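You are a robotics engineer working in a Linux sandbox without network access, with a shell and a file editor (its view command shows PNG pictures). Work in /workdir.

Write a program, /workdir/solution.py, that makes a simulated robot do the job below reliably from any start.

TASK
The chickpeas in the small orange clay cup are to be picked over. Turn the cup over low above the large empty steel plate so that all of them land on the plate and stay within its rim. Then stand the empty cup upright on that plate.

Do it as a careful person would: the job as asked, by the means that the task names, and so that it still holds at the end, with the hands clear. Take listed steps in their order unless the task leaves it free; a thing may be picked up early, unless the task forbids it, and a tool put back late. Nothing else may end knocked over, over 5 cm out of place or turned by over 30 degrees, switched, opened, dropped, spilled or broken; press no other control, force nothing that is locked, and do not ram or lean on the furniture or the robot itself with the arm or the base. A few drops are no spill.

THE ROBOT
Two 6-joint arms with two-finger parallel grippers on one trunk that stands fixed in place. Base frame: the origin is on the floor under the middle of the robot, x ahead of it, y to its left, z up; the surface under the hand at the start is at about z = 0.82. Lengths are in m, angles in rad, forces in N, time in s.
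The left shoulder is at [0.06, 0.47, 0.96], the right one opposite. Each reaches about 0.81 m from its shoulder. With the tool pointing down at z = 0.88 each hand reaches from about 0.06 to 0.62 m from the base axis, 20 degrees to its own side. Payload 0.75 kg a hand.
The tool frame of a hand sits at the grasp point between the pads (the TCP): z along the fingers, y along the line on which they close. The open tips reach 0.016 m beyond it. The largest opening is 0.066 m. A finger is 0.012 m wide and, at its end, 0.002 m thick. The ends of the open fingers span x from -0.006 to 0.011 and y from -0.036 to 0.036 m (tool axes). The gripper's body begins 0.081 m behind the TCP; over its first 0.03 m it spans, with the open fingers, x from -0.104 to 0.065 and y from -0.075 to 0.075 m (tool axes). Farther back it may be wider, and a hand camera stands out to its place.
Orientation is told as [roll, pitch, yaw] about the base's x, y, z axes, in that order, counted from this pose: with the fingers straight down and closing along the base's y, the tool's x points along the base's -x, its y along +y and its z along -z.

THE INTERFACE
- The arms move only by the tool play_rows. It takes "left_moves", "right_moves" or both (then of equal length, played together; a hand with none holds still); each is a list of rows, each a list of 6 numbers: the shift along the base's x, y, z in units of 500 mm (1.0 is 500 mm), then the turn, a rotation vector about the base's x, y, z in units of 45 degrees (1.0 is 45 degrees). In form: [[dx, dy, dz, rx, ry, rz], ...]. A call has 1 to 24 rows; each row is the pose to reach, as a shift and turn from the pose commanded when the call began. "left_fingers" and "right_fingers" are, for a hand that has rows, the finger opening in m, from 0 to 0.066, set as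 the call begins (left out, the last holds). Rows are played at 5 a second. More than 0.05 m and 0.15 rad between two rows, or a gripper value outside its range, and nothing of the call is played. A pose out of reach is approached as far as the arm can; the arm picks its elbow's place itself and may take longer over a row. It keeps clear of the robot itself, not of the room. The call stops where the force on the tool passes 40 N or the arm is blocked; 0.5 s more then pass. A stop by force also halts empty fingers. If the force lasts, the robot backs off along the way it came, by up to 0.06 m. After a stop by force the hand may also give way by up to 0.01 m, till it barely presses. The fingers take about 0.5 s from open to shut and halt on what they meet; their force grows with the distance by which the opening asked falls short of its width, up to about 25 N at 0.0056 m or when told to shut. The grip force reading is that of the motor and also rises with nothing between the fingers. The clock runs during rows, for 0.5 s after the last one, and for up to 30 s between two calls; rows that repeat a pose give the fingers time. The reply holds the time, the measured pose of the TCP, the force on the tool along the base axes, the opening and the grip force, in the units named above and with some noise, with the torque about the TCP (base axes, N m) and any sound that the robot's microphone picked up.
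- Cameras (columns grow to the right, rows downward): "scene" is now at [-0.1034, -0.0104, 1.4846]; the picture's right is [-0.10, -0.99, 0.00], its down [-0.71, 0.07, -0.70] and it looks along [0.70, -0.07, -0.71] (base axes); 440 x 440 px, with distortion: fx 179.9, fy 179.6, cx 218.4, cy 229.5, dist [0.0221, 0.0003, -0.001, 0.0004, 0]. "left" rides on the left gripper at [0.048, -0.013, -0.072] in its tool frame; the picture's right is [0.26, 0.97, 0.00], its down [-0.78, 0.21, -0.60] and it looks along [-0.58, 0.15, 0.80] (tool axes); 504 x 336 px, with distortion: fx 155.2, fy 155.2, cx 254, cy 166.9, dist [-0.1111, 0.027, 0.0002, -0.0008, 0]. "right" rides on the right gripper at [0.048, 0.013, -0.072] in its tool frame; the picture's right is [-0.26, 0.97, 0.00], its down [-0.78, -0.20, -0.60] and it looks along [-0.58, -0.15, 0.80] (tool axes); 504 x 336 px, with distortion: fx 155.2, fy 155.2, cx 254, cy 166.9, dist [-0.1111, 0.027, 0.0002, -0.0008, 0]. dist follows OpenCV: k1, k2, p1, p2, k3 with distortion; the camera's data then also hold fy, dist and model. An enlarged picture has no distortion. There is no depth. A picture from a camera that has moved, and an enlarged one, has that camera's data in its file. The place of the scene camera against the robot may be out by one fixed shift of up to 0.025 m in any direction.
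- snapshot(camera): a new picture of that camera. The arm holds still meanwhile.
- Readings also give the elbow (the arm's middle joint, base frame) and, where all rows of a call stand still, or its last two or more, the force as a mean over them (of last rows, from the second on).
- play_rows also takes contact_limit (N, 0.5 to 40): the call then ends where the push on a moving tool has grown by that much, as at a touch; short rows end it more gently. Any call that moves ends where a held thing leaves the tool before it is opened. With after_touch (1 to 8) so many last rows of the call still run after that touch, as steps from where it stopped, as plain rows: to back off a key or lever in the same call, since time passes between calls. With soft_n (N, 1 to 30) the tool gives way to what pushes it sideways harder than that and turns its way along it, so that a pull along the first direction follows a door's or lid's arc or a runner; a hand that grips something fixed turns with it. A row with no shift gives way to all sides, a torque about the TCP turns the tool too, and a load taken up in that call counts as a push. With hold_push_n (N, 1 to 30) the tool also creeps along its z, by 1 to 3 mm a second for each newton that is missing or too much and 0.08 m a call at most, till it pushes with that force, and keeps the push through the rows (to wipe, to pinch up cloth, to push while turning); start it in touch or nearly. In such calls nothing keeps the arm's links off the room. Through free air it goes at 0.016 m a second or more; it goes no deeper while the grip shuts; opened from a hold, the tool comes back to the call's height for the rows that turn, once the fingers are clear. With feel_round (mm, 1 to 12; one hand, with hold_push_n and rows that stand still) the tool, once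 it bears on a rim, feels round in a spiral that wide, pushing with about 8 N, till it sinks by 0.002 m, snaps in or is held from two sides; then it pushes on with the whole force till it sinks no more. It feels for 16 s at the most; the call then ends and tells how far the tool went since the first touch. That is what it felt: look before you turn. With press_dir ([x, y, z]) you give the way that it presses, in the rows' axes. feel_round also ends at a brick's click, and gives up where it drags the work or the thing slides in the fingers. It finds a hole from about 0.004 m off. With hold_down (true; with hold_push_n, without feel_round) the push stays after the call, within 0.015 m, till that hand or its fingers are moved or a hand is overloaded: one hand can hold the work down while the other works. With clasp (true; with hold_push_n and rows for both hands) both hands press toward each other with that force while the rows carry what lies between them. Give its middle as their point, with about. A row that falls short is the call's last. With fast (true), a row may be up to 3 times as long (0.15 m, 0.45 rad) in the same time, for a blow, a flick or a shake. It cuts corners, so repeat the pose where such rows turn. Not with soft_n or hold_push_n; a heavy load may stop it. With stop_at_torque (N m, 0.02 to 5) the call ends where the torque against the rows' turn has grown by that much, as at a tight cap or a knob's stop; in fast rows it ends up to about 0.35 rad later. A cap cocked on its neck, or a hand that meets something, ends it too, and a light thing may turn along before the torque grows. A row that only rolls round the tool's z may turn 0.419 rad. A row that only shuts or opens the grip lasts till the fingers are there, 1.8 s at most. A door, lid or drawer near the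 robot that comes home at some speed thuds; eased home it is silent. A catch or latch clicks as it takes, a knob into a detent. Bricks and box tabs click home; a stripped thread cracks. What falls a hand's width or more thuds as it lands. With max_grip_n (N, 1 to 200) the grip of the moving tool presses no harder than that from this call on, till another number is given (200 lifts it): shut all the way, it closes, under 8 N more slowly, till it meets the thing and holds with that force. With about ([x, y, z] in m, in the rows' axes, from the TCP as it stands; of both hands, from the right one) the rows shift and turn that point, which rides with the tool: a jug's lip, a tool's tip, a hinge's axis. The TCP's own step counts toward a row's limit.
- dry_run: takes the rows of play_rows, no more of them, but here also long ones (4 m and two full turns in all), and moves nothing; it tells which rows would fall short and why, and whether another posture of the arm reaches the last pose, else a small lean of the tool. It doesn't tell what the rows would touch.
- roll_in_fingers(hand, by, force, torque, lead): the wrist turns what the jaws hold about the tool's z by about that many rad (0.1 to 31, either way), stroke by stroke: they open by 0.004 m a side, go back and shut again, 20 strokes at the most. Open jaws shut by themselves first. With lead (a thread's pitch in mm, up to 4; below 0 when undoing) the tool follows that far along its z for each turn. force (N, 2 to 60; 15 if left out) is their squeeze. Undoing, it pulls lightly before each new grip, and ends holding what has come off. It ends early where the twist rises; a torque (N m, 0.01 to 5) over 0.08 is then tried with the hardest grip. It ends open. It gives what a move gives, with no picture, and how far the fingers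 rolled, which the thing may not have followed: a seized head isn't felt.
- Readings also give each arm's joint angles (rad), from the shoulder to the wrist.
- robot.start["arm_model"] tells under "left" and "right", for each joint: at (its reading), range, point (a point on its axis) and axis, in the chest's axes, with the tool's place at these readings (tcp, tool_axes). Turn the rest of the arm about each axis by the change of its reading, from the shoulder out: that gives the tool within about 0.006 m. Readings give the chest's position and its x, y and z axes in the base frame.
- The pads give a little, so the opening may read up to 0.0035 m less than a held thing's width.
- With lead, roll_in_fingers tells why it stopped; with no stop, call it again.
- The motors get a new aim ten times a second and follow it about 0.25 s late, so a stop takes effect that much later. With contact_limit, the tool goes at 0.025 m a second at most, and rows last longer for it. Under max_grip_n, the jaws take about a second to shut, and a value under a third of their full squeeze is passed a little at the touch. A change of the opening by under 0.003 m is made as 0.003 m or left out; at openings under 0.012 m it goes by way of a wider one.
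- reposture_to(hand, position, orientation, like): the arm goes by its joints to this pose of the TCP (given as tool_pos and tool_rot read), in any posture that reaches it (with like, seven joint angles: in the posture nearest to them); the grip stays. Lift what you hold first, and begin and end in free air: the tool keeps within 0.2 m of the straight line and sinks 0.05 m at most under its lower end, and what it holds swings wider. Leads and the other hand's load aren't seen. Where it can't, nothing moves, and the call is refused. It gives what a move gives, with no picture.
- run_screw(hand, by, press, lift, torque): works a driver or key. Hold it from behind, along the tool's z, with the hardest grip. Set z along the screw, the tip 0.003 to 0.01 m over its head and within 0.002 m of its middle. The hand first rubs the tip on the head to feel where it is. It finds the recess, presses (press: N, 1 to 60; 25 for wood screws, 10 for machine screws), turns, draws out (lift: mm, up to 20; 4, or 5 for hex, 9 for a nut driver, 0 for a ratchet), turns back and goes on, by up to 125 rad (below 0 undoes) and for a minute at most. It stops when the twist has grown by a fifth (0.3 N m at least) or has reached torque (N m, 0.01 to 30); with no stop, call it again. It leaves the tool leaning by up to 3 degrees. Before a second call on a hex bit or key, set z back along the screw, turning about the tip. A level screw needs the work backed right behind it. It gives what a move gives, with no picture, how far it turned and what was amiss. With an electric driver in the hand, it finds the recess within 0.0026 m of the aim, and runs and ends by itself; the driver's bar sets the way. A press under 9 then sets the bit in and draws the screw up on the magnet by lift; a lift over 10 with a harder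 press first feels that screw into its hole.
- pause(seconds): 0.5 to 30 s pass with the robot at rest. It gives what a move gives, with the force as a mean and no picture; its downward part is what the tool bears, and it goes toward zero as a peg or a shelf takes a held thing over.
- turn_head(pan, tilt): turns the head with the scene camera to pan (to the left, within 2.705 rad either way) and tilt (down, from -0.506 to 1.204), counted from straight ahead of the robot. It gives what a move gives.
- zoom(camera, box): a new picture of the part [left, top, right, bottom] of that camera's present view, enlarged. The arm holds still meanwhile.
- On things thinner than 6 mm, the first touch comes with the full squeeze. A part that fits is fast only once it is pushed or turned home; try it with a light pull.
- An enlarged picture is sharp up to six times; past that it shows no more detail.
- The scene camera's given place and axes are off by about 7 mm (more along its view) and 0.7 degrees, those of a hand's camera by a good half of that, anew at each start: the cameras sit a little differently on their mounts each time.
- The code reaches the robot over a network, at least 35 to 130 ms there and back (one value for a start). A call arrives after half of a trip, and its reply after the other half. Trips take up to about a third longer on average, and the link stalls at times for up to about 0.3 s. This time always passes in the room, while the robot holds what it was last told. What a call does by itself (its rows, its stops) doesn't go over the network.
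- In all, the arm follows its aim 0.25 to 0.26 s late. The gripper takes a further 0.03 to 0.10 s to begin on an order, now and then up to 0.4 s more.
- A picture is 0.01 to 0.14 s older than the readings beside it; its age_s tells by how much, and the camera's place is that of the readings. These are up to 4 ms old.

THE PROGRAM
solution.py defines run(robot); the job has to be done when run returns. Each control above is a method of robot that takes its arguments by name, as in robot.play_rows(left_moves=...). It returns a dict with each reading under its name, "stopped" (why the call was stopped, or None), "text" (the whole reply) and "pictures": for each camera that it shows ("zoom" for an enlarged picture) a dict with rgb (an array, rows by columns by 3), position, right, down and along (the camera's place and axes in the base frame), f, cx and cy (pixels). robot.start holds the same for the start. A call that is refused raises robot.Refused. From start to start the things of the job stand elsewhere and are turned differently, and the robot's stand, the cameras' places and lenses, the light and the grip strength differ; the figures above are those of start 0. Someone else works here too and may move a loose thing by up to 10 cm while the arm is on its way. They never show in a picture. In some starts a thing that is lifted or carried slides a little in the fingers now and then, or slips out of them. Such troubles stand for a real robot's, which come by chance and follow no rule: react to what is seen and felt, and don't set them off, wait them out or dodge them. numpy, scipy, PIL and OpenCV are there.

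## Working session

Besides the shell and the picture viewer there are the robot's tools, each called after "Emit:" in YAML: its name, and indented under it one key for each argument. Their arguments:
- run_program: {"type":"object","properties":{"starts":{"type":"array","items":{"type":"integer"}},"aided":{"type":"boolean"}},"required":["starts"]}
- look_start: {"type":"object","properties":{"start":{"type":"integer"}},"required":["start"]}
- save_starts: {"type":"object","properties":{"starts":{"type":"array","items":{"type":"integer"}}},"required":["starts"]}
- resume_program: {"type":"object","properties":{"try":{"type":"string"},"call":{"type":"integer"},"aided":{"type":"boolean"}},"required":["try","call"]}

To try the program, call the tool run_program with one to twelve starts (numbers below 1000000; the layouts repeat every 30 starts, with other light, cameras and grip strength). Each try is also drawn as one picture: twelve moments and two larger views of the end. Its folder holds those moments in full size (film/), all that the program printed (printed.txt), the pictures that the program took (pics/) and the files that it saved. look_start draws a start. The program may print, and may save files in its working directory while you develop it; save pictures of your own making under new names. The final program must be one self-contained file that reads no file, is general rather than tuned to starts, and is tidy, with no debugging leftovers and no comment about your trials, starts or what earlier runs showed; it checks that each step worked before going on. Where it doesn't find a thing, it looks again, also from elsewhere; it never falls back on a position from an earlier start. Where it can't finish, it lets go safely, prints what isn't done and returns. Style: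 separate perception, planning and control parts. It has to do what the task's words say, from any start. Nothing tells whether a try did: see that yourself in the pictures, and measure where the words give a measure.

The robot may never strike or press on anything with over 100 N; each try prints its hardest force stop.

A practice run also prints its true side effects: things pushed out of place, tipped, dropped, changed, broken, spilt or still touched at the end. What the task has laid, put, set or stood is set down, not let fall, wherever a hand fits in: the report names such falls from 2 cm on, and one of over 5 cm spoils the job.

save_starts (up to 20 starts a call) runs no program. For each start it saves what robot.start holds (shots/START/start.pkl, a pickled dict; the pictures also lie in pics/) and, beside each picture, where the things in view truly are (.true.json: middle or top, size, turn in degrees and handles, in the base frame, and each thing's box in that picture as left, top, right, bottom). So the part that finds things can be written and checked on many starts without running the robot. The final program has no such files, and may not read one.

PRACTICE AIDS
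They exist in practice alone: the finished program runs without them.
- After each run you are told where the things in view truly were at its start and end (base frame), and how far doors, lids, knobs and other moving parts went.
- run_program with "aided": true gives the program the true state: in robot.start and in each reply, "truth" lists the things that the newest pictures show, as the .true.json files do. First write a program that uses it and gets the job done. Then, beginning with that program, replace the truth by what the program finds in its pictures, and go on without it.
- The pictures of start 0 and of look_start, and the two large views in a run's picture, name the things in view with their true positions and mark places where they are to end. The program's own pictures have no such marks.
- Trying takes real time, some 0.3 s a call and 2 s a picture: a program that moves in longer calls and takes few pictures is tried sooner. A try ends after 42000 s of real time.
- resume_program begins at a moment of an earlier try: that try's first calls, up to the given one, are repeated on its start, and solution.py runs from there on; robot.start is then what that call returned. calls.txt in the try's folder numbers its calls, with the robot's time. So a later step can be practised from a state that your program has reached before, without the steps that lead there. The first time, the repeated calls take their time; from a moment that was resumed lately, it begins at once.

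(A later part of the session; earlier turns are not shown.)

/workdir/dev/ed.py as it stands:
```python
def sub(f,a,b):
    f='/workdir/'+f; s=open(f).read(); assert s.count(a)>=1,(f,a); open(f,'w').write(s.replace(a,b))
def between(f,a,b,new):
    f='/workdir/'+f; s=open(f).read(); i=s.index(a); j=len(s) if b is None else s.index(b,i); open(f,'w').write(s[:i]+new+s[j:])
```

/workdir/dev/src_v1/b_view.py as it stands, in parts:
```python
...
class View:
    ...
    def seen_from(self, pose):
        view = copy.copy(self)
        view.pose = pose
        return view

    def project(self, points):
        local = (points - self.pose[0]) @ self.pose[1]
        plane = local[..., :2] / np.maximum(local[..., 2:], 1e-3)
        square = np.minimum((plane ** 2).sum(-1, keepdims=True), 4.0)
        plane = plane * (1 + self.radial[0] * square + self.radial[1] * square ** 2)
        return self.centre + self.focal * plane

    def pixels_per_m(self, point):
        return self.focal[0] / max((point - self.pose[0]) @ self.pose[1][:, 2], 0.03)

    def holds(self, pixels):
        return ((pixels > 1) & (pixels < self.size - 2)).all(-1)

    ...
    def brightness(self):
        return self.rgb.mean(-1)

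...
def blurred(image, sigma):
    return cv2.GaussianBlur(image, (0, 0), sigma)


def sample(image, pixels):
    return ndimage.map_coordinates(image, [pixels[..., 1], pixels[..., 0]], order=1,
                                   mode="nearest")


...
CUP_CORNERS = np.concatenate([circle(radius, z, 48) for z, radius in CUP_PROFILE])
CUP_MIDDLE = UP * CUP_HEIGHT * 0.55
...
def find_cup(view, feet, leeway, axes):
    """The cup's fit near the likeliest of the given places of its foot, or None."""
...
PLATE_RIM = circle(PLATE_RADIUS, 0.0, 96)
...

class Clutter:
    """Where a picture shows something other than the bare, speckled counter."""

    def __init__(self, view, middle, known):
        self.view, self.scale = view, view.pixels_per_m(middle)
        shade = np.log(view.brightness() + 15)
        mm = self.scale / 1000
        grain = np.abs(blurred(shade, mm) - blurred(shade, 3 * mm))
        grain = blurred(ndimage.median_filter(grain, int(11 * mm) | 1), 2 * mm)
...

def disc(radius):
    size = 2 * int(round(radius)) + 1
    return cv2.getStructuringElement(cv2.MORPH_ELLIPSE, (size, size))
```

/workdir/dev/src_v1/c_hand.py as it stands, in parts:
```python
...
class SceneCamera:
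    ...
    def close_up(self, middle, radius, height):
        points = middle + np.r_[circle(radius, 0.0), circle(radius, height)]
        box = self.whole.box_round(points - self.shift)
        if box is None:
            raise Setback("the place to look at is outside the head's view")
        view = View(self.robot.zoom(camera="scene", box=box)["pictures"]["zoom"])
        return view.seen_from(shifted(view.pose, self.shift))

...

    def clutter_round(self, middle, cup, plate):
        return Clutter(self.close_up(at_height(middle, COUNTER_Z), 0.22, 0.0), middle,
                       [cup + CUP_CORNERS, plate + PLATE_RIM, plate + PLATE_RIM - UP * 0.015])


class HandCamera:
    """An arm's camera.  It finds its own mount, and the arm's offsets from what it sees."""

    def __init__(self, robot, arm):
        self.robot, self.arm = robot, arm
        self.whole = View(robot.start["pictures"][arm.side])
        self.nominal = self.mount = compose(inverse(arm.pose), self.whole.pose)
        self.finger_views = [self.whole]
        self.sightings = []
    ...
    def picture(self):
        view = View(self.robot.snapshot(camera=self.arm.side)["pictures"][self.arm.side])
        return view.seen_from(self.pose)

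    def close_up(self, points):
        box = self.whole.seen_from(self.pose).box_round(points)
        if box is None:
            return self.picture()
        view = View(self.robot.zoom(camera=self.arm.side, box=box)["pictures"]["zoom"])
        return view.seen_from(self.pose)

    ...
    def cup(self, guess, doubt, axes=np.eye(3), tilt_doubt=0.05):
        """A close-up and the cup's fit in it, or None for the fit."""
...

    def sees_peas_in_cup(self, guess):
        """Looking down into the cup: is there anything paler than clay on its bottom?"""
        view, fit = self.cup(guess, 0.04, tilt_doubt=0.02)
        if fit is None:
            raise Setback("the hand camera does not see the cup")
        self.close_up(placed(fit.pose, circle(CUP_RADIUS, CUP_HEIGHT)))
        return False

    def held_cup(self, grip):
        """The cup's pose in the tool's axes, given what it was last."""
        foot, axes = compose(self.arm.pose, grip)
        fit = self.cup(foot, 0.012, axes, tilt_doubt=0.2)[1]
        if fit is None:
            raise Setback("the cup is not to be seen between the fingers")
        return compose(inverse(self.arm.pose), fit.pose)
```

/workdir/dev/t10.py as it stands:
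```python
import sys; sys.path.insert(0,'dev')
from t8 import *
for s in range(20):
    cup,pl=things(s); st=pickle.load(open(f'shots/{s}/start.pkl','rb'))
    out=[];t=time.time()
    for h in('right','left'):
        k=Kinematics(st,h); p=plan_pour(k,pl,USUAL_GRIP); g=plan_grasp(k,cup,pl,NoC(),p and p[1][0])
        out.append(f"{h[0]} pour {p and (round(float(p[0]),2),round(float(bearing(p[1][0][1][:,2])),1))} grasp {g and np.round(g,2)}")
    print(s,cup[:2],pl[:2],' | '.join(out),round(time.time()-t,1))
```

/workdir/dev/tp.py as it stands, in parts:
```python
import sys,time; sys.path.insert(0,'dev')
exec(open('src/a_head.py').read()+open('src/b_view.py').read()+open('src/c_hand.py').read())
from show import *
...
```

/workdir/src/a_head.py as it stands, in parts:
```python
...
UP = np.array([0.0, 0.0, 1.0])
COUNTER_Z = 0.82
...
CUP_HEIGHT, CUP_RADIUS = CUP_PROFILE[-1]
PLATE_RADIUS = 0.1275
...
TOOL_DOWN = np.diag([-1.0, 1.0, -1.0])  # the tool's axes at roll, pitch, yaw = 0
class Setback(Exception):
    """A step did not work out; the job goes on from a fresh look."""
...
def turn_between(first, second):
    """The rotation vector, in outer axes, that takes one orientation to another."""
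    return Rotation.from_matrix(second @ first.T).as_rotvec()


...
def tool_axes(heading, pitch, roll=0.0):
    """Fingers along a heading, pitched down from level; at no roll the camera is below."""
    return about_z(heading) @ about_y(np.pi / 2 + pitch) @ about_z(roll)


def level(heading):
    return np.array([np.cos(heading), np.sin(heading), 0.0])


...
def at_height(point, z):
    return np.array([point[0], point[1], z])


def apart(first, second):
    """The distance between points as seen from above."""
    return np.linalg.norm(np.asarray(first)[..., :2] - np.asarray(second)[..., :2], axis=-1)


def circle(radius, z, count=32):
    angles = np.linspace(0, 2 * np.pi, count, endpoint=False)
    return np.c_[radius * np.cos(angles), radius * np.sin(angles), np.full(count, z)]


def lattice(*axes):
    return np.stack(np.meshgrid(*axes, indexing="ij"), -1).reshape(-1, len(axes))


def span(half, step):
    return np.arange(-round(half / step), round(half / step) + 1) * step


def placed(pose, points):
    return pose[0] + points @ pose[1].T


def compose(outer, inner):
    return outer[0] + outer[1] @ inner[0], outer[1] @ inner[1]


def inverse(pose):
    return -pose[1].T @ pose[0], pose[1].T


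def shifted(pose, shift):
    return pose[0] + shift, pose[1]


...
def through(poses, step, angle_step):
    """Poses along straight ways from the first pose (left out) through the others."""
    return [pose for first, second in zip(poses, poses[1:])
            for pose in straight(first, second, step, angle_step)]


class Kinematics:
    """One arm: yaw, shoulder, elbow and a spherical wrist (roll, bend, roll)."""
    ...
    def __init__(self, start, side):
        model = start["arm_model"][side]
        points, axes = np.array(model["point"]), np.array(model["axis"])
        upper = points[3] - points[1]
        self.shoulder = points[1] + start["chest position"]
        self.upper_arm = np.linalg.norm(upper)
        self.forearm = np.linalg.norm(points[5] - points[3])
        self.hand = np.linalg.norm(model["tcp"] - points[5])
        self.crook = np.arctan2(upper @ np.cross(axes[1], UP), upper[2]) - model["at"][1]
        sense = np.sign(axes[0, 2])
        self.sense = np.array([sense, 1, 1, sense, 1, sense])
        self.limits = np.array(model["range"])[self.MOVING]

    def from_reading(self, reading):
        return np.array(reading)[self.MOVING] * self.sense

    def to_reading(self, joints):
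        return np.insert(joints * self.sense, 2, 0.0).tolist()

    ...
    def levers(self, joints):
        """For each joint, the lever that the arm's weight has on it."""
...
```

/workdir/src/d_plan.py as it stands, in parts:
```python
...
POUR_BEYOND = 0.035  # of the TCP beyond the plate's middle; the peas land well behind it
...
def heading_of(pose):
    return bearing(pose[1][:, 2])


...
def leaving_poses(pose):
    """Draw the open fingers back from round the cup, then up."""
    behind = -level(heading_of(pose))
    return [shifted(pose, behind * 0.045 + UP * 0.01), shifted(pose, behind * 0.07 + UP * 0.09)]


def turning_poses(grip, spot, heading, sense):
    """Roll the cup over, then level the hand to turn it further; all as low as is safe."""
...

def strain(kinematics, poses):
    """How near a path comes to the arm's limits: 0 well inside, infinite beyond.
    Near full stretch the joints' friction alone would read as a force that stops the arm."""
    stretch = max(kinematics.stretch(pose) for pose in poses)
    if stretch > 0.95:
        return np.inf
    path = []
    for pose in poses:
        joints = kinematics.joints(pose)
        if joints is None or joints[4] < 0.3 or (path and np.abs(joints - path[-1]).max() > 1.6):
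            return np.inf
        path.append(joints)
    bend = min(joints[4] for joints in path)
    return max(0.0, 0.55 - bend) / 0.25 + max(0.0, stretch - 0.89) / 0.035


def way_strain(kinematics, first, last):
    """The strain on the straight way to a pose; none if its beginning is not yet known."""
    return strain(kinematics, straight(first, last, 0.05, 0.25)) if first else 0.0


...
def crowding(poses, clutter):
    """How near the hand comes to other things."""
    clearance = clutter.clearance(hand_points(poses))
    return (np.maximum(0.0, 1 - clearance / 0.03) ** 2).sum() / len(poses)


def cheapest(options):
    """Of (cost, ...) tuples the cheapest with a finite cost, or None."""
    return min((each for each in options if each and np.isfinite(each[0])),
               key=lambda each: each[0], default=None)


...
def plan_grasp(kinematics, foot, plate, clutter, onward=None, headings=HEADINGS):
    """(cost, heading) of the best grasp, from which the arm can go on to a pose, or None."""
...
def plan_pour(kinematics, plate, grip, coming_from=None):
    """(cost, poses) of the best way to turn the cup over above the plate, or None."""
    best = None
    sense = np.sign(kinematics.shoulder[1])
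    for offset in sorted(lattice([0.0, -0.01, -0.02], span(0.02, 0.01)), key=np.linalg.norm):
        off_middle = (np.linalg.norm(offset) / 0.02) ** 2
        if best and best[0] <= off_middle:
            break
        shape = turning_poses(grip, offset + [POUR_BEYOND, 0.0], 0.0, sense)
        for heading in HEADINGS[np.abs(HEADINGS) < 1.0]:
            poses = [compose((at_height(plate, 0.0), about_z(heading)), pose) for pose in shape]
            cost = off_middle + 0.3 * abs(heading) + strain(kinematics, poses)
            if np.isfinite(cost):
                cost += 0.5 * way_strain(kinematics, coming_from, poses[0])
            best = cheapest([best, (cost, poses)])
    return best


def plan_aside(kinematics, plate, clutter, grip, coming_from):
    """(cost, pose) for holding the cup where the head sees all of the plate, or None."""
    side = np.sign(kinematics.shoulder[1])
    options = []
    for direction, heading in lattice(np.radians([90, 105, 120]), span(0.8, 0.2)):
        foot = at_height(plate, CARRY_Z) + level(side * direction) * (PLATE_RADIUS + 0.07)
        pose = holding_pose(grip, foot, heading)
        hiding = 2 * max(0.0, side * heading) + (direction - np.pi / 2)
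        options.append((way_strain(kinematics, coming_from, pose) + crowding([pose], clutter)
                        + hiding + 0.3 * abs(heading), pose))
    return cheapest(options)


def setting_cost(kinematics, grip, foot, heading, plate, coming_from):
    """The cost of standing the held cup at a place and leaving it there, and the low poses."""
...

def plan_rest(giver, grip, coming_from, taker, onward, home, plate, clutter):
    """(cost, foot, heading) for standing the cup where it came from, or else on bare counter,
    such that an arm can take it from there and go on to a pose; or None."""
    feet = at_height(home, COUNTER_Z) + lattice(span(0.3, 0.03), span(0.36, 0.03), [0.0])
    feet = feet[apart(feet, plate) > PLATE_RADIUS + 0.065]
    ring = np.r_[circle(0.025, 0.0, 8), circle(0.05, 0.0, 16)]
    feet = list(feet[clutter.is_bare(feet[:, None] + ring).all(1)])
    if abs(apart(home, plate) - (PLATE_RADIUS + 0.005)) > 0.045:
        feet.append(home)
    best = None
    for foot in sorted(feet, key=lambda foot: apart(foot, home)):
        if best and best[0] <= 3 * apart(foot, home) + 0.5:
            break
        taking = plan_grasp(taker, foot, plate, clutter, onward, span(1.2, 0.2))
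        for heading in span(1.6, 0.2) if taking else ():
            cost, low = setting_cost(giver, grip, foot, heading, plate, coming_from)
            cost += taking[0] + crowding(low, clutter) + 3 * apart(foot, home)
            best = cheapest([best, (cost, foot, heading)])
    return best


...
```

View /workdir/pics/a.png

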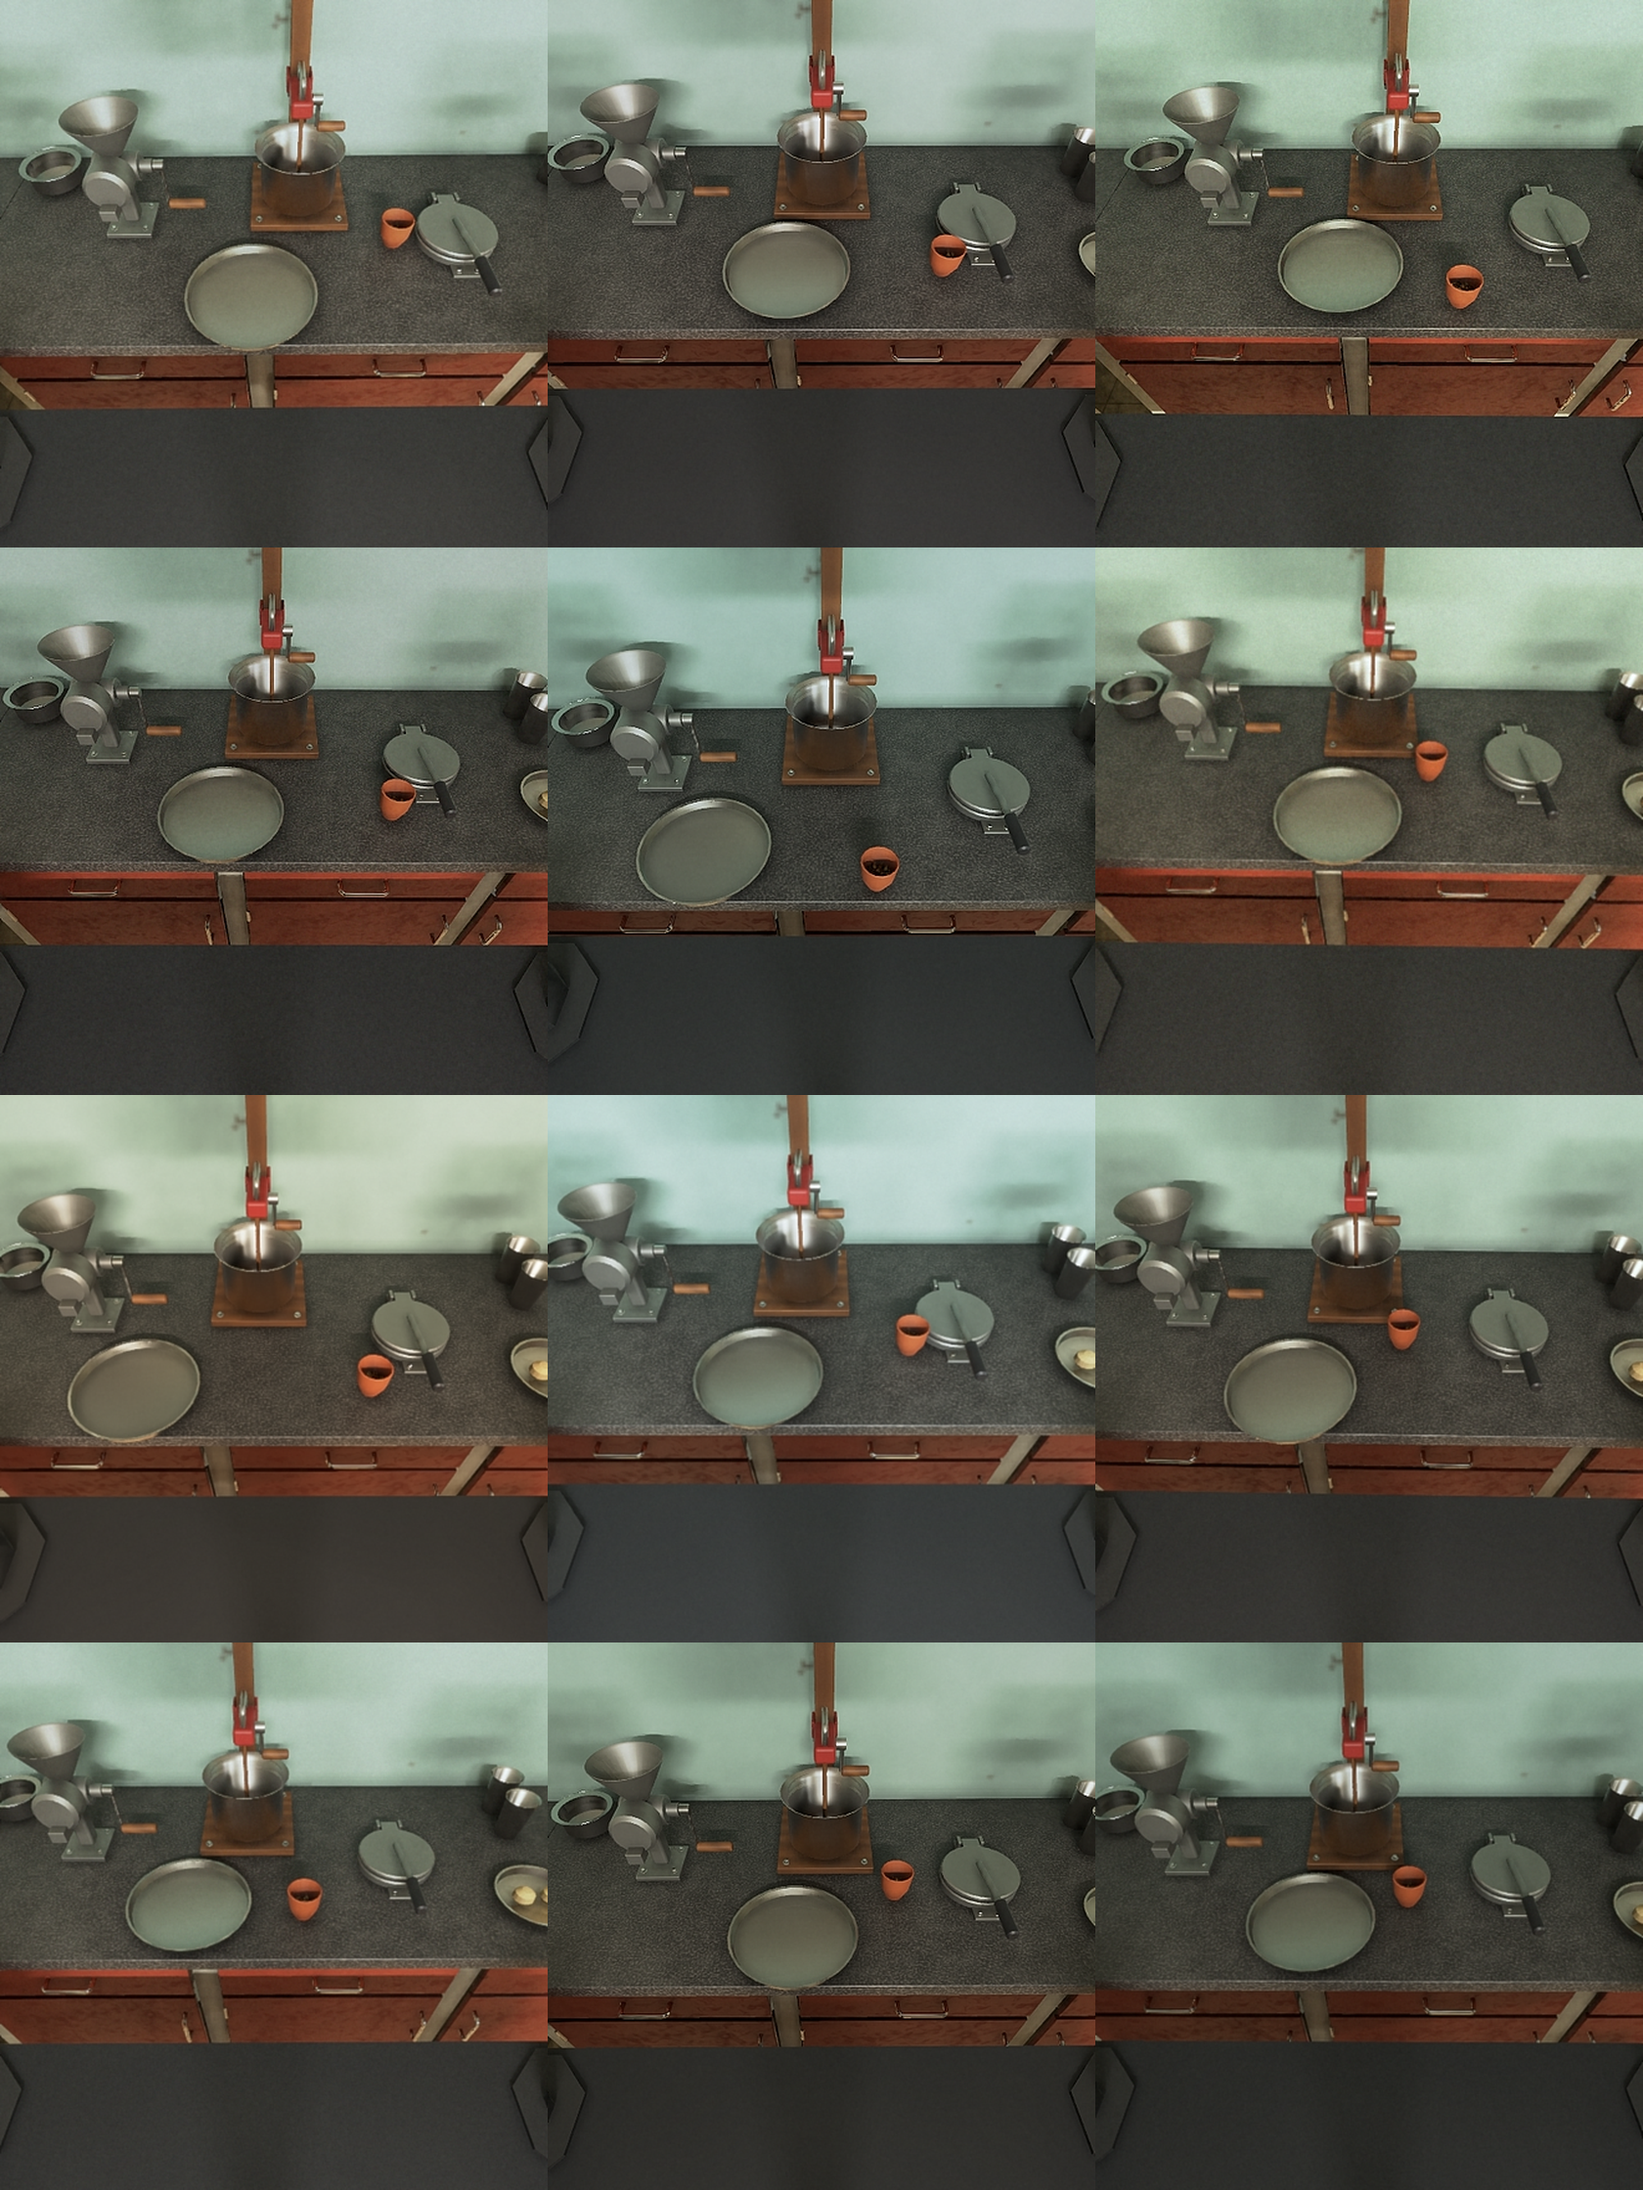

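```bash
cd /workdir && for r in 014_start12 014_start18 014_start19 016_start18 017_start18 018_start18; do echo == $r; grep -E "HELD|SETBACK|cycle|!!" runs/$r/trace.txt | cut -c1-110 | head -24; done
```

```text
== 014_start12
[31]   HELD t=29.6 mid(f,l,up) [-22.1   0.7   2.8] pitch 35.8 side 0.2 gap 0.0556
[34]   HELD t=32.5 mid(f,l,up) [-20.2   0.2   0.7] pitch 37.1 side 0.0 gap 0.0556
[36]   HELD t=34.1 mid(f,l,up) [-20.2   0.3   0.7] pitch 37.2 side 0.0 gap 0.0556
[38]   HELD t=35.7 mid(f,l,up) [-21.6   0.7   2.5] pitch 35.6 side 0.3 gap 0.0556
[43] == cycle 0
[45]   HELD t=43.5 mid(f,l,up) [-17.6   0.2   1.4] pitch 35.5 side 1.1 gap 0.0543
[47]   HELD t=45.4 mid(f,l,up) [-17.5   0.1   1.4] pitch 35.1 side 0.9 gap 0.0545
[49]   HELD t=47.0 mid(f,l,up) [-17.5   0.1   1.3] pitch 35.2 side 0.7 gap 0.0545
[51]   HELD t=48.6 mid(f,l,up) [-17.6   0.2   1.3] pitch 36.1 side 1.5 gap 0.0545
[58] == cycle 1
[60]   HELD t=57.8 mid(f,l,up) [-21.    0.4   1.4] pitch 35.8 side 1.8 gap 0.0537
[62]   HELD t=59.6 mid(f,l,up) [-19.6   0.2  -0.1] pitch 37.2 side 2.1 gap 0.054
[64]   HELD t=61.1 mid(f,l,up) [-19.6   0.2  -0.2] pitch 37.5 side 2.0 gap 0.054
[66]   HELD t=62.8 mid(f,l,up) [-19.7   0.2  -0.2] pitch 37.5 side 2.0 gap 0.054
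[72] == cycle 2
[74]   HELD t=71.7 mid(f,l,up) [-21.8   0.4  -0.9] pitch 37.6 side 1.4 gap 0.0532
[76]   HELD t=73.5 mid(f,l,up) [-21.8   0.5  -0.9] pitch 38.0 side 1.5 gap 0.0532
[78]   HELD t=75.1 mid(f,l,up) [-21.8   0.5  -0.9] pitch 37.9 side 1.4 gap 0.0532
[80]   HELD t=76.8 mid(f,l,up) [-21.8   0.5  -0.9] pitch 37.9 side 1.4 gap 0.0532
[90] == cycle 3
[92]   HELD t=87.9 mid(f,l,up) [-18.1   1.1   2.6] pitch 37.9 side 0.2 gap 0.0529
[94]   HELD t=89.7 mid(f,l,up) [-18.    1.    2.6] pitch 37.8 side 0.1 gap 0.0529
[96]   HELD t=91.3 mid(f,l,up) [-18.    1.    2.7] pitch 37.6 side -0.1 gap 0.0529
[98]   HELD t=92.9 mid(f,l,up) [-18.    1.    2.7] pitch 37.5 side -0.1 gap 0.0529
== 014_start18
[33]   HELD t=31.5 mid(f,l,up) [-20.1  -1.   -0.8] pitch 35.9 side 0.8 gap 0.0565
[36]   HELD t=34.4 mid(f,l,up) [-20.2  -0.9  -0.9] pitch 36.9 side 1.4 gap 0.0565
[38]   HELD t=36.0 mid(f,l,up) [-20.2  -0.9  -0.9] pitch 37.0 side 1.5 gap 0.0565
[40]   HELD t=37.6 mid(f,l,up) [-20.2  -1.   -0.9] pitch 36.9 side 1.6 gap 0.0565
[45] == cycle 0
[47]   HELD t=46.1 mid(f,l,up) [-20.4  -1.4  -0.9] pitch 36.8 side 1.4 gap 0.0562
[49]   HELD t=48.0 mid(f,l,up) [-20.2  -1.5  -0.7] pitch 36.5 side 1.2 gap 0.0562
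[51]   HELD t=49.6 mid(f,l,up) [-18.3  -0.5  -0.1] pitch 38.4 side 0.8 gap 0.0554
[53]   HELD t=51.2 mid(f,l,up) [-17.9  -0.9  -0.1] pitch 36.6 side -0.2 gap 0.0554
[58] == cycle 1
[60]   HELD t=59.1 mid(f,l,up) [-18.6  -0.7   1.3] pitch 38.3 side 1.3 gap 0.0551
[62]   HELD t=60.9 mid(f,l,up) [-18.2  -1.2   1.4] pitch 36.0 side 0.1 gap 0.0551
[64]   HELD t=62.6 mid(f,l,up) [-18.7  -0.9   1.4] pitch 38.7 side 1.2 gap 0.0551
[66]   HELD t=64.4 mid(f,l,up) [-18.1  -1.2   1.5] pitch 36.1 side -0.2 gap 0.0551
[71] == cycle 2
[73]   HELD t=72.4 mid(f,l,up) [-19.   -1.4   0.8] pitch 37.8 side 1.9 gap 0.0547
[75]   HELD t=74.2 mid(f,l,up) [-18.6  -1.6   0.9] pitch 35.7 side 0.7 gap 0.0547
[77]   HELD t=75.9 mid(f,l,up) [-18.9  -1.4   0.8] pitch 37.9 side 1.8 gap 0.0547
[79]   HELD t=77.6 mid(f,l,up) [-18.5  -1.6   0.9] pitch 35.5 side 0.6 gap 0.0547
[86] == cycle 3
[88]   HELD t=87.0 mid(f,l,up) [-19.5  -1.2  -0.5] pitch 37.5 side 1.1 gap 0.0547
[90]   HELD t=88.9 mid(f,l,up) [-22.   -0.6   2.5] pitch 34.7 side 1.0 gap 0.0547
[92]   HELD t=90.6 mid(f,l,up) [-19.2  -1.5  -0.2] pitch 36.9 side -0.0 gap 0.0547
[94]   HELD t=92.3 mid(f,l,up) [-21.3  -0.8   1.5] pitch 36.1 side 1.0 gap 0.0547
== 014_start19
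[37]   HELD t=34.9 mid(f,l,up) [-19.9   0.    1.6] pitch 36.2 side 0.1 gap 0.0562
[39]   HELD t=36.8 mid(f,l,up) [-20.9   0.2 -18.6] pitch 37.3 side -0.9 gap 0.0578
[41]   HELD t=38.6 mid(f,l,up) [-22.1  -0.6 -17.8] pitch 37.6 side 0.6 gap 0.0566
[43]   HELD t=40.2 mid(f,l,up) [-22.2  -0.7 -17.8] pitch 37.7 side 0.6 gap 0.0568
[50] == cycle 0
[52]   HELD t=50.5 mid(f,l,up) [-17.8  -1.2  -1.1] pitch 35.7 side 1.2 gap 0.0559
[54]   HELD t=52.3 mid(f,l,up) [-15.9  -1.6  -3.9] pitch 39.5 side 2.7 gap 0.0559
[56]   HELD t=54.0 mid(f,l,up) [-17.7  -1.2  -1. ] pitch 35.5 side 1.1 gap 0.0559
[58]   HELD t=56.3 mid(f,l,up) [-18.6  -1.7  -0.5] pitch 38.3 side 1.8 gap 0.0538
[63] == cycle 1
[65]   HELD t=64.7 mid(f,l,up) [-19.1  -1.5  -0.4] pitch 37.4 side 1.3 gap 0.0536
[67]   HELD t=66.5 mid(f,l,up) [-18.6   0.9 -12.4] pitch 55.7 side -0.2 gap 0.0557
[69]   HELD t=68.5 mid(f,l,up) [-12.6   0.  -20.2] pitch 58.8 side 0.1 gap 0.0555
[71]   HELD t=70.1 mid(f,l,up) [-12.7   0.1 -20. ] pitch 58.9 side 0.1 gap 0.0555
[78] == cycle 2
[80]   HELD t=81.4 mid(f,l,up) [-19.   -0.5  -1.3] pitch 36.9 side 0.7 gap 0.0532
[82]   HELD t=83.3 mid(f,l,up) [-19.   -0.6  -1.2] pitch 36.8 side 0.7 gap 0.0532
[84]   HELD t=84.9 mid(f,l,up) [-19.   -0.6  -1.2] pitch 36.8 side 0.5 gap 0.0532
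[86]   HELD t=86.6 mid(f,l,up) [-19.   -0.6  -1.2] pitch 36.8 side 0.6 gap 0.0532
[92] == cycle 3
[94]   HELD t=96.3 mid(f,l,up) [-17.5  -1.2  -3.6] pitch 39.7 side 1.7 gap 0.0534
[96]   HELD t=98.3 mid(f,l,up) [-19.8  -0.2   1.6] pitch 40.1 side 0.5 gap 0.0524
[98]   HELD t=100.0 mid(f,l,up) [-19.8  -0.2   1.6] pitch 40.2 side 0.3 gap 0.0524
[100]   HELD t=101.7 mid(f,l,up) [-19.9  -0.1   1.5] pitch 40.5 side 0.8 gap 0.0524
== 016_start18
== 017_start18
== 018_start18grep: runs/016_start18/trace.txt: No such file or directory
grep: runs/017_start18/trace.txt: No such file or directory
grep: runs/018_start18/trace.txt: No such file or directory
```

```bash
cd /workdir && cat > /tmp/e1.py <<'E'
import sys; sys.path.insert(0,'/workdir/dev')
from ed import *
# ---- clutter
between('src/b_view.py','class Clutter:','def disc(', '''def find_bare_counter(view, mm):
    """The part of a picture that shows the counter's speckle; mm is in pixels."""
    shade = np.log(view.brightness() + 15)
    grain = np.abs(blurred(shade, mm) - blurred(shade, 3 * mm))
    grain = blurred(ndimage.median_filter(grain, int(11 * mm) | 1), 2 * mm)
    usual = np.median(grain[(grain > 0.016) & (grain < 0.06)])
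    bare = ((grain > 0.55 * usual) & (grain < 2 * usual)).astype(np.uint8)
    bare = cv2.morphologyEx(bare, cv2.MORPH_OPEN, disc(7 * mm))
    bare = cv2.morphologyEx(bare, cv2.MORPH_CLOSE, disc(3 * mm))
    labels, _ = ndimage.label(bare)
    return bare.astype(bool) & (np.bincount(labels.ravel())[labels] > (60 * mm) ** 2)


class Clutter:
    """Where pictures show something other than the counter and the known things on it."""

    def __init__(self, views, middle, known):
        self.shift = np.zeros(3)
        self.maps = []
        for view in views:
            mm = view.pixels_per_m(middle) / 1000
            bare = find_bare_counter(view, mm)
            before_counter = ~np.logical_or.accumulate(bare[::-1], axis=0)[::-1] & bare.any(0)
            explained = np.zeros(bare.shape, np.uint8)
            for corners in known:
                hull = cv2.convexHull(view.project(corners).astype(np.int32))
                cv2.fillConvexPoly(explained, hull, 1)
            free = bare | before_counter | cv2.dilate(explained, disc(11 * mm))
            free = cv2.morphologyEx(free, cv2.MORPH_CLOSE, disc(8 * mm)).astype(bool)
            room = ndimage.distance_transform_edt(free) - ndimage.distance_transform_edt(~free)
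            self.maps.append((view, bare, room / mm / 1000))

    def clearance(self, points):
        """How far each point appears from the nearest unknown thing."""
        least = np.ones(points.shape[:-1])
        for view, _, room in self.maps:
            pixels = view.project(points - self.shift)
            least = np.where(view.holds(pixels), np.minimum(least, sample(room, pixels)), least)
        return least

    def is_bare(self, points):
        seen = np.zeros(points.shape[:-1], bool)
        for view, bare, _ in self.maps:
            pixels = view.project(points - self.shift)
            seen |= view.holds(pixels) & sample(bare, pixels)
        return seen


''')
between('src/c_hand.py','    def clutter_round(','class HandCamera','''    def clutter_round(self, cup, plate):
        views = [self.close_up(at_height(middle, COUNTER_Z), radius, 0.0)
                 for middle, radius in ((cup, 0.22), (plate, 0.26))]
        return Clutter(views, at_height((cup + plate) / 2, COUNTER_Z),
                       [cup + CUP_CORNERS, plate + PLATE_RIM, plate + PLATE_RIM - UP * 0.015])


''')
between('src/c_hand.py','    def sees_peas_in_cup(',None,'''    def sees_peas_in_cup(self, guess):
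        """Looking down into the cup: is there anything paler than clay on its bottom?"""
        fit = self.cup(guess, 0.03, tilt_doubt=0.02)[1]
        if fit is None:
            raise Setback("the hand camera does not see the cup")
        self.close_up(placed(fit.pose, circle(CUP_RADIUS, CUP_HEIGHT)))
        return False

    def held_cup(self, grip):
        """The cup's pose in the tool's axes, given what it was; it may have slid and swung."""
        view = self.picture().seen_from(compose(inverse(grip), self.mount))
        leeway = (0.01, 0.005, 0.01, 0.05, 0.15, 0)
        best = find_cup(view, np.zeros((1, 3)), leeway, np.eye(3))
        to_beat = best.support + 0.08 if best else 0.0
        middles = CUP_MIDDLE + lattice(span(0.03, 0.005), [0.0], span(0.03, 0.005) - 0.01)
        for axes in map(about_y, (0.0, -0.3, -0.6, -0.9, 0.3)):
            fit = find_cup(view, middles - axes @ CUP_MIDDLE, leeway, axes)
            if fit and fit.support > to_beat:
                best, to_beat = fit, fit.support
        if best is None:
            raise Setback("the cup is not to be seen between the fingers")
        return compose(grip, best.pose)


''')
sub('src/d_plan.py','shape = turning_poses(grip, offset + [POUR_BEYOND, 0.0], 0.0, sense)','shape = turning_poses(grip, at_height(offset + [POUR_BEYOND, 0.0], 0.0), 0.0, sense)')
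between('src/d_plan.py','def strain(','def strain(','''def righting_poses(grip, pose, sense):
    """The way back from anywhere in the turning, a little higher to clear the peas."""
    poses = turning_poses(grip, pose[0], heading_of(pose), sense)
    nearest = np.argmin([np.linalg.norm(turn_between(pose[1], each[1])) for each in poses])
    lowest = poses[0][0][2]
    return [(at_height(position, max(position[2] + 0.008, lowest)), axes)
            for position, axes in poses[nearest:0:-1]] + poses[:1]


''')
between('src/d_plan.py','def plan_rest(',None,'''def resting_places(home, plate, clutter):
    """Where the cup may stand for a while: where it came from, and on bare counter."""
    feet = at_height(home, COUNTER_Z) + lattice(span(0.3, 0.03), span(0.48, 0.03), [0.0])
    feet = feet[apart(feet, plate) > PLATE_RADIUS + 0.065]
    ring = np.r_[circle(0.025, 0.0, 8), circle(0.05, 0.0, 16)]
    feet = list(feet[clutter.is_bare(feet[:, None] + ring).all(1)])
    return feet + [home] * int(abs(apart(home, plate) - PLATE_RADIUS) > CUP_RADIUS)


def plan_rest(giver, grip, coming_from, taker, onward, feet, plate, clutter):
    """(cost, foot, heading) for standing the cup at a near one of some places, such that
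    an arm can take it from there and go on to a pose; or None."""
    best = None
    for foot in sorted(feet, key=lambda foot: apart(foot, coming_from[0])):
        far = 3 * apart(foot, coming_from[0])
        if best and best[0] <= far + 0.5:
            break
        taking = plan_grasp(taker, foot, plate, clutter, onward, span(1.2, 0.2))
        for heading in span(1.6, 0.2) if taking else ():
            cost, low = setting_cost(giver, grip, foot, heading, plate, coming_from)
            best = cheapest([best, (cost + taking[0] + crowding(low, clutter) + far, foot, heading)])
    return best


def plan_look_inside(kinematics, foot, coming_from):
    """(cost, poses) that roll the hand camera to right above the standing cup and, with the
    last pose, away again; or None."""
    options = []
    for heading in span(1.2, 0.2):
        ahead = level(heading)
        short = foot + UP * (CUP_HEIGHT + 0.07) - ahead * 0.04
        poses = [(short, tool_axes(heading, 0.7, kinematics.side * roll))
                 for roll in np.linspace(0, np.pi, 5)]
        poses += [shifted(poses[-1], ahead * 0.062 - UP * 0.02),
                  shifted(poses[-1], UP * 0.06 - ahead * 0.03)]
        options.append((strain(kinematics, poses) + way_strain(kinematics, coming_from, poses[0])
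                        + 0.3 * abs(heading - heading_of(coming_from)), poses))
    return cheapest(options)


''')
sub('src/d_plan.py','    sense = np.sign(kinematics.shoulder[1])\n','')
sub('src/d_plan.py','0.0), 0.0, sense)','0.0), 0.0, kinematics.side)')
sub('src/d_plan.py','side = np.sign(kinematics.shoulder[1])','side = kinematics.side')
sub('src/a_head.py','        self.upper_arm = ','        self.side = np.sign(self.shoulder[1])  # 1 on the left\n        self.upper_arm = ')
E
python /tmp/e1.py
cat > src/e_control.py <<'E'
# ----------------------------------------------------------------------- control

class Arm:
    """Moves one arm.  Its poses are true ones, as far as the offsets are known."""

    SOFTNESS = np.array([0.0, 0.07, 0.046, 0.17, 0.105, 0.0])  # sag for each m of lever
    FRICTION = np.array([0.003, 0.010, 0.008, 0.003, 0.004, 0.003])
    FRICTION_PER_SAG = np.array([0.0, 0.45, 0.0, 0.0, 0.0, 0.0])

    def __init__(self, robot, side):
        self.robot, self.side = robot, side
        self.kinematics = Kinematics(robot.start, side)
        self.offsets = np.zeros(6)  # true joint angles less their readings
        self.way = np.zeros(6, int)  # each joint's last way: 0 backward, 1 forward
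        self.learnt_lag = np.zeros((2, 6))  # for each way
        self.read(robot.start)
        self.command = self.joints

    @property
    def pose(self):
        return self.kinematics.pose(self.joints + self.offsets)

    def read(self, reply):
        self.joints = self.kinematics.from_reading(reply[self.side + "_joint angles"])
        self.gap = reply[self.side + "_finger_gap"]

    def take(self, reply):
        self.read(reply)
        if reply["stopped"] or "out of reach" in reply["text"]:
            self.command = self.joints - self.lag(self.joints)
            raise Setback(f"the {self.side} arm stopped: {reply['stopped'] or 'out of reach'}")

    def lag(self, joints):
        """How far sag and friction leave each joint from its command."""
        sag = self.SOFTNESS * self.kinematics.levers(joints)
        friction = self.FRICTION + self.FRICTION_PER_SAG * np.abs(sag)
        return sag + (1 - 2 * self.way) * friction + np.choose(self.way, self.learnt_lag)

    def joints_for(self, pose):
        joints = self.kinematics.joints(pose)
        if joints is None:
            raise Setback(f"a pose is out of the {self.side} arm's reach")
        return joints - self.offsets

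    def swing_to(self, pose):
        """Go by the joints, through free air, into the posture that all paths assume."""
        joints = self.joints_for(pose)
        position, axes = self.kinematics.pose(joints)
        reply = self.robot.reposture_to(
            hand=self.side, position=position.tolist(), like=self.kinematics.to_reading(joints),
            orientation=Rotation.from_matrix(axes @ TOOL_DOWN).as_euler("xyz").tolist())
        self.way, self.command = (joints > self.joints).astype(int), joints
        self.learnt_lag[:] = 0.0
        self.take(reply)

    def play(self, commands, **options):
        """Play joint commands as rows, in as few calls as may be."""
        poses = through([self.kinematics.pose(each) for each in (self.command, *commands)],
                        0.045, 0.14)
        origin = self.kinematics.pose(self.command)
        for first in range(0, len(poses), 22):
            part = poses[first:first + 22]
            rows = [[*(position - origin[0]) / 0.5, *turn_between(origin[1], axes) / (np.pi / 4)]
                    for position, axes in part]
            self.take(self.robot.play_rows(**{self.side + "_moves": np.array(rows).tolist()},
                                           **options))
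            origin = part[-1]
        self.command = commands[-1]

    def move(self, *poses, step=0.025, angle_step=0.1, in_touch=False):
        """Follow straight ways through the poses.  The commands lead each joint by its lag,
        which is learnt anew from every free move."""
        path = through([self.pose, *poses], step, angle_step)
        for part in np.array_split(np.arange(len(path)), -(-len(path) // 16)):
            start, old_way, mark, commands = self.joints, self.way, self.joints, []
            for index in part:
                joints = self.joints_for(path[index])
                moves = np.abs(joints - mark) > 0.0015
                self.way = np.where(moves, joints > mark, self.way).astype(int)
                mark = np.where(moves, joints, mark)
                commands.append(joints - self.lag(joints))
            self.play(commands + commands[-1:] * int(part[-1] == len(path) - 1))
            if not in_touch:
                surprise = (self.joints - joints) * (mark != start)
                affected = (np.arange(2)[:, None] == self.way) | (self.way == old_way)
                self.learnt_lag = np.clip(self.learnt_lag + surprise * affected, -0.03, 0.03)

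    def reach(self, *poses, within=0.004, **pace):
        """Move, then correct what is left over."""
        self.move(*poses, **pace)
        for _ in range(3):
            if np.linalg.norm(self.pose[0] - poses[-1][0]) < within:
                break
            self.move(poses[-1])

    def set_fingers(self, opening):
        self.play([self.command] * 4, **{self.side + "_fingers": opening})

    def lower_onto(self, pose):
        """Sink to about this pose until what the hand holds stands, then stop pressing."""
        for depth in (0.007, 0.013, 0.02):
            self.move(shifted(pose, -UP * depth), step=0.004, in_touch=True)
            if self.pose[0][2] > pose[0][2] - depth + 0.0045:
                self.play([self.joints - self.lag(self.joints)] * 2)
                return
        raise Setback("the cup did not come to stand")

    def back_off(self):
        back, up = leaving_poses(self.pose)
        self.move(back, step=0.009)
        self.move(up, step=0.02)

    def park(self):
        pose = (np.array([0.29, 0.45 * self.kinematics.side, 1.13]), tool_axes(0.0, 1.45))
        if np.linalg.norm(self.pose[0] - pose[0]) > 0.04:
            self.swing_to(pose)


E
python dev/t10.py
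```

```text
0 [ 0.56 -0.25] [0.41 0.05] r pour (0.12, 0.4) grasp [ 0.12 -0.2 ] | l pour (0.0, 0.0) grasp None 0.2
1 [ 0.45 -0.25] [0.44 0.07] r pour (1.12, 0.5) grasp [ 0.44 -0.1 ] | l pour (0.0, 0.0) grasp None 0.5
2 [ 0.41 -0.17] [0.5  0.07] r pour (2.77, 0.5) grasp [0.94 0.  ] | l pour (0.0, 0.0) grasp None 0.5
3 [ 0.48 -0.25] [0.47 0.1 ] r pour (3.65, 0.6) grasp [ 1.  -0.2] | l pour (0.0, 0.0) grasp None 0.6
4 [ 0.42 -0.17] [0.41 0.07] r pour (0.54, 0.5) grasp [0.15 0.1 ] | l pour (0.0, 0.0) grasp None 0.4
5 [ 0.29 -0.08] [0.36 0.25] r pour None grasp [0. 0.] | l pour (0.0, 0.0) grasp [ 0.04 -0.2 ] 0.4
6 [ 0.59 -0.13] [0.46 0.07] r pour (1.53, 0.5) grasp [0.57 0.  ] | l pour (0.0, 0.0) grasp None 0.6
7 [ 0.41 -0.18] [0.41 0.29] r pour None grasp [0. 0.] | l pour (0.03, 0.1) grasp None 0.5
8 [ 0.35 -0.16] [0.43 0.12] r pour (3.26, 0.6) grasp [0.88 0.2 ] | l pour (0.0, 0.0) grasp [ 1.86 -0.7 ] 0.5
9 [ 0.49 -0.18] [0.41 0.13] r pour (3.04, 0.7) grasp [ 1.01 -0.1 ] | l pour (0.0, 0.0) grasp None 0.5
10 [ 0.54 -0.05] [0.4  0.17] r pour None grasp [0. 0.] | l pour (0.0, 0.0) grasp None 0.3
11 [ 0.38 -0.24] [0.35 0.13] r pour (1.58, 0.7) grasp [0.58 0.  ] | l pour (0.0, 0.0) grasp None 0.6
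12 [ 0.47 -0.07] [0.48 0.16] r pour None grasp [0. 0.] | l pour (0.0, 0.0) grasp [ 1.11 -0.5 ] 0.4
13 [ 0.47 -0.22] [0.41 0.02] r pour (0.03, 0.1) grasp [ 0.04 -0.1 ] | l pour (0.0, 0.0) grasp None 0.2
14 [ 0.53 -0.15] [0.41 0.07] r pour (0.29, 0.5) grasp [0.16 0.  ] | l pour (0.0, 0.0) grasp None 0.3
15 [ 0.29 -0.09] [0.41 0.18] r pour None grasp [0. 0.] | l pour (0.0, 0.0) grasp [ 0.06 -0.3 ] 0.4
16 [ 0.5  -0.06] [0.44 0.13] r pour None grasp [0. 0.] | l pour (0.0, 0.0) grasp [ 3.78 -0.5 ] 0.4
17 [ 0.49 -0.23] [0.41 0.14] r pour (4.44, 0.7) grasp [ 0.98 -0.3 ] | l pour (0.0, 0.0) grasp None 0.4
18 [ 0.49 -0.16] [0.49 0.12] r pour None grasp [0. 0.] | l pour (0.0, 0.0) grasp None 0.4
19 [ 0.43 -0.13] [0.43 0.16] r pour None grasp [0. 0.] | l pour (0.0, 0.0) grasp None 0.4
```

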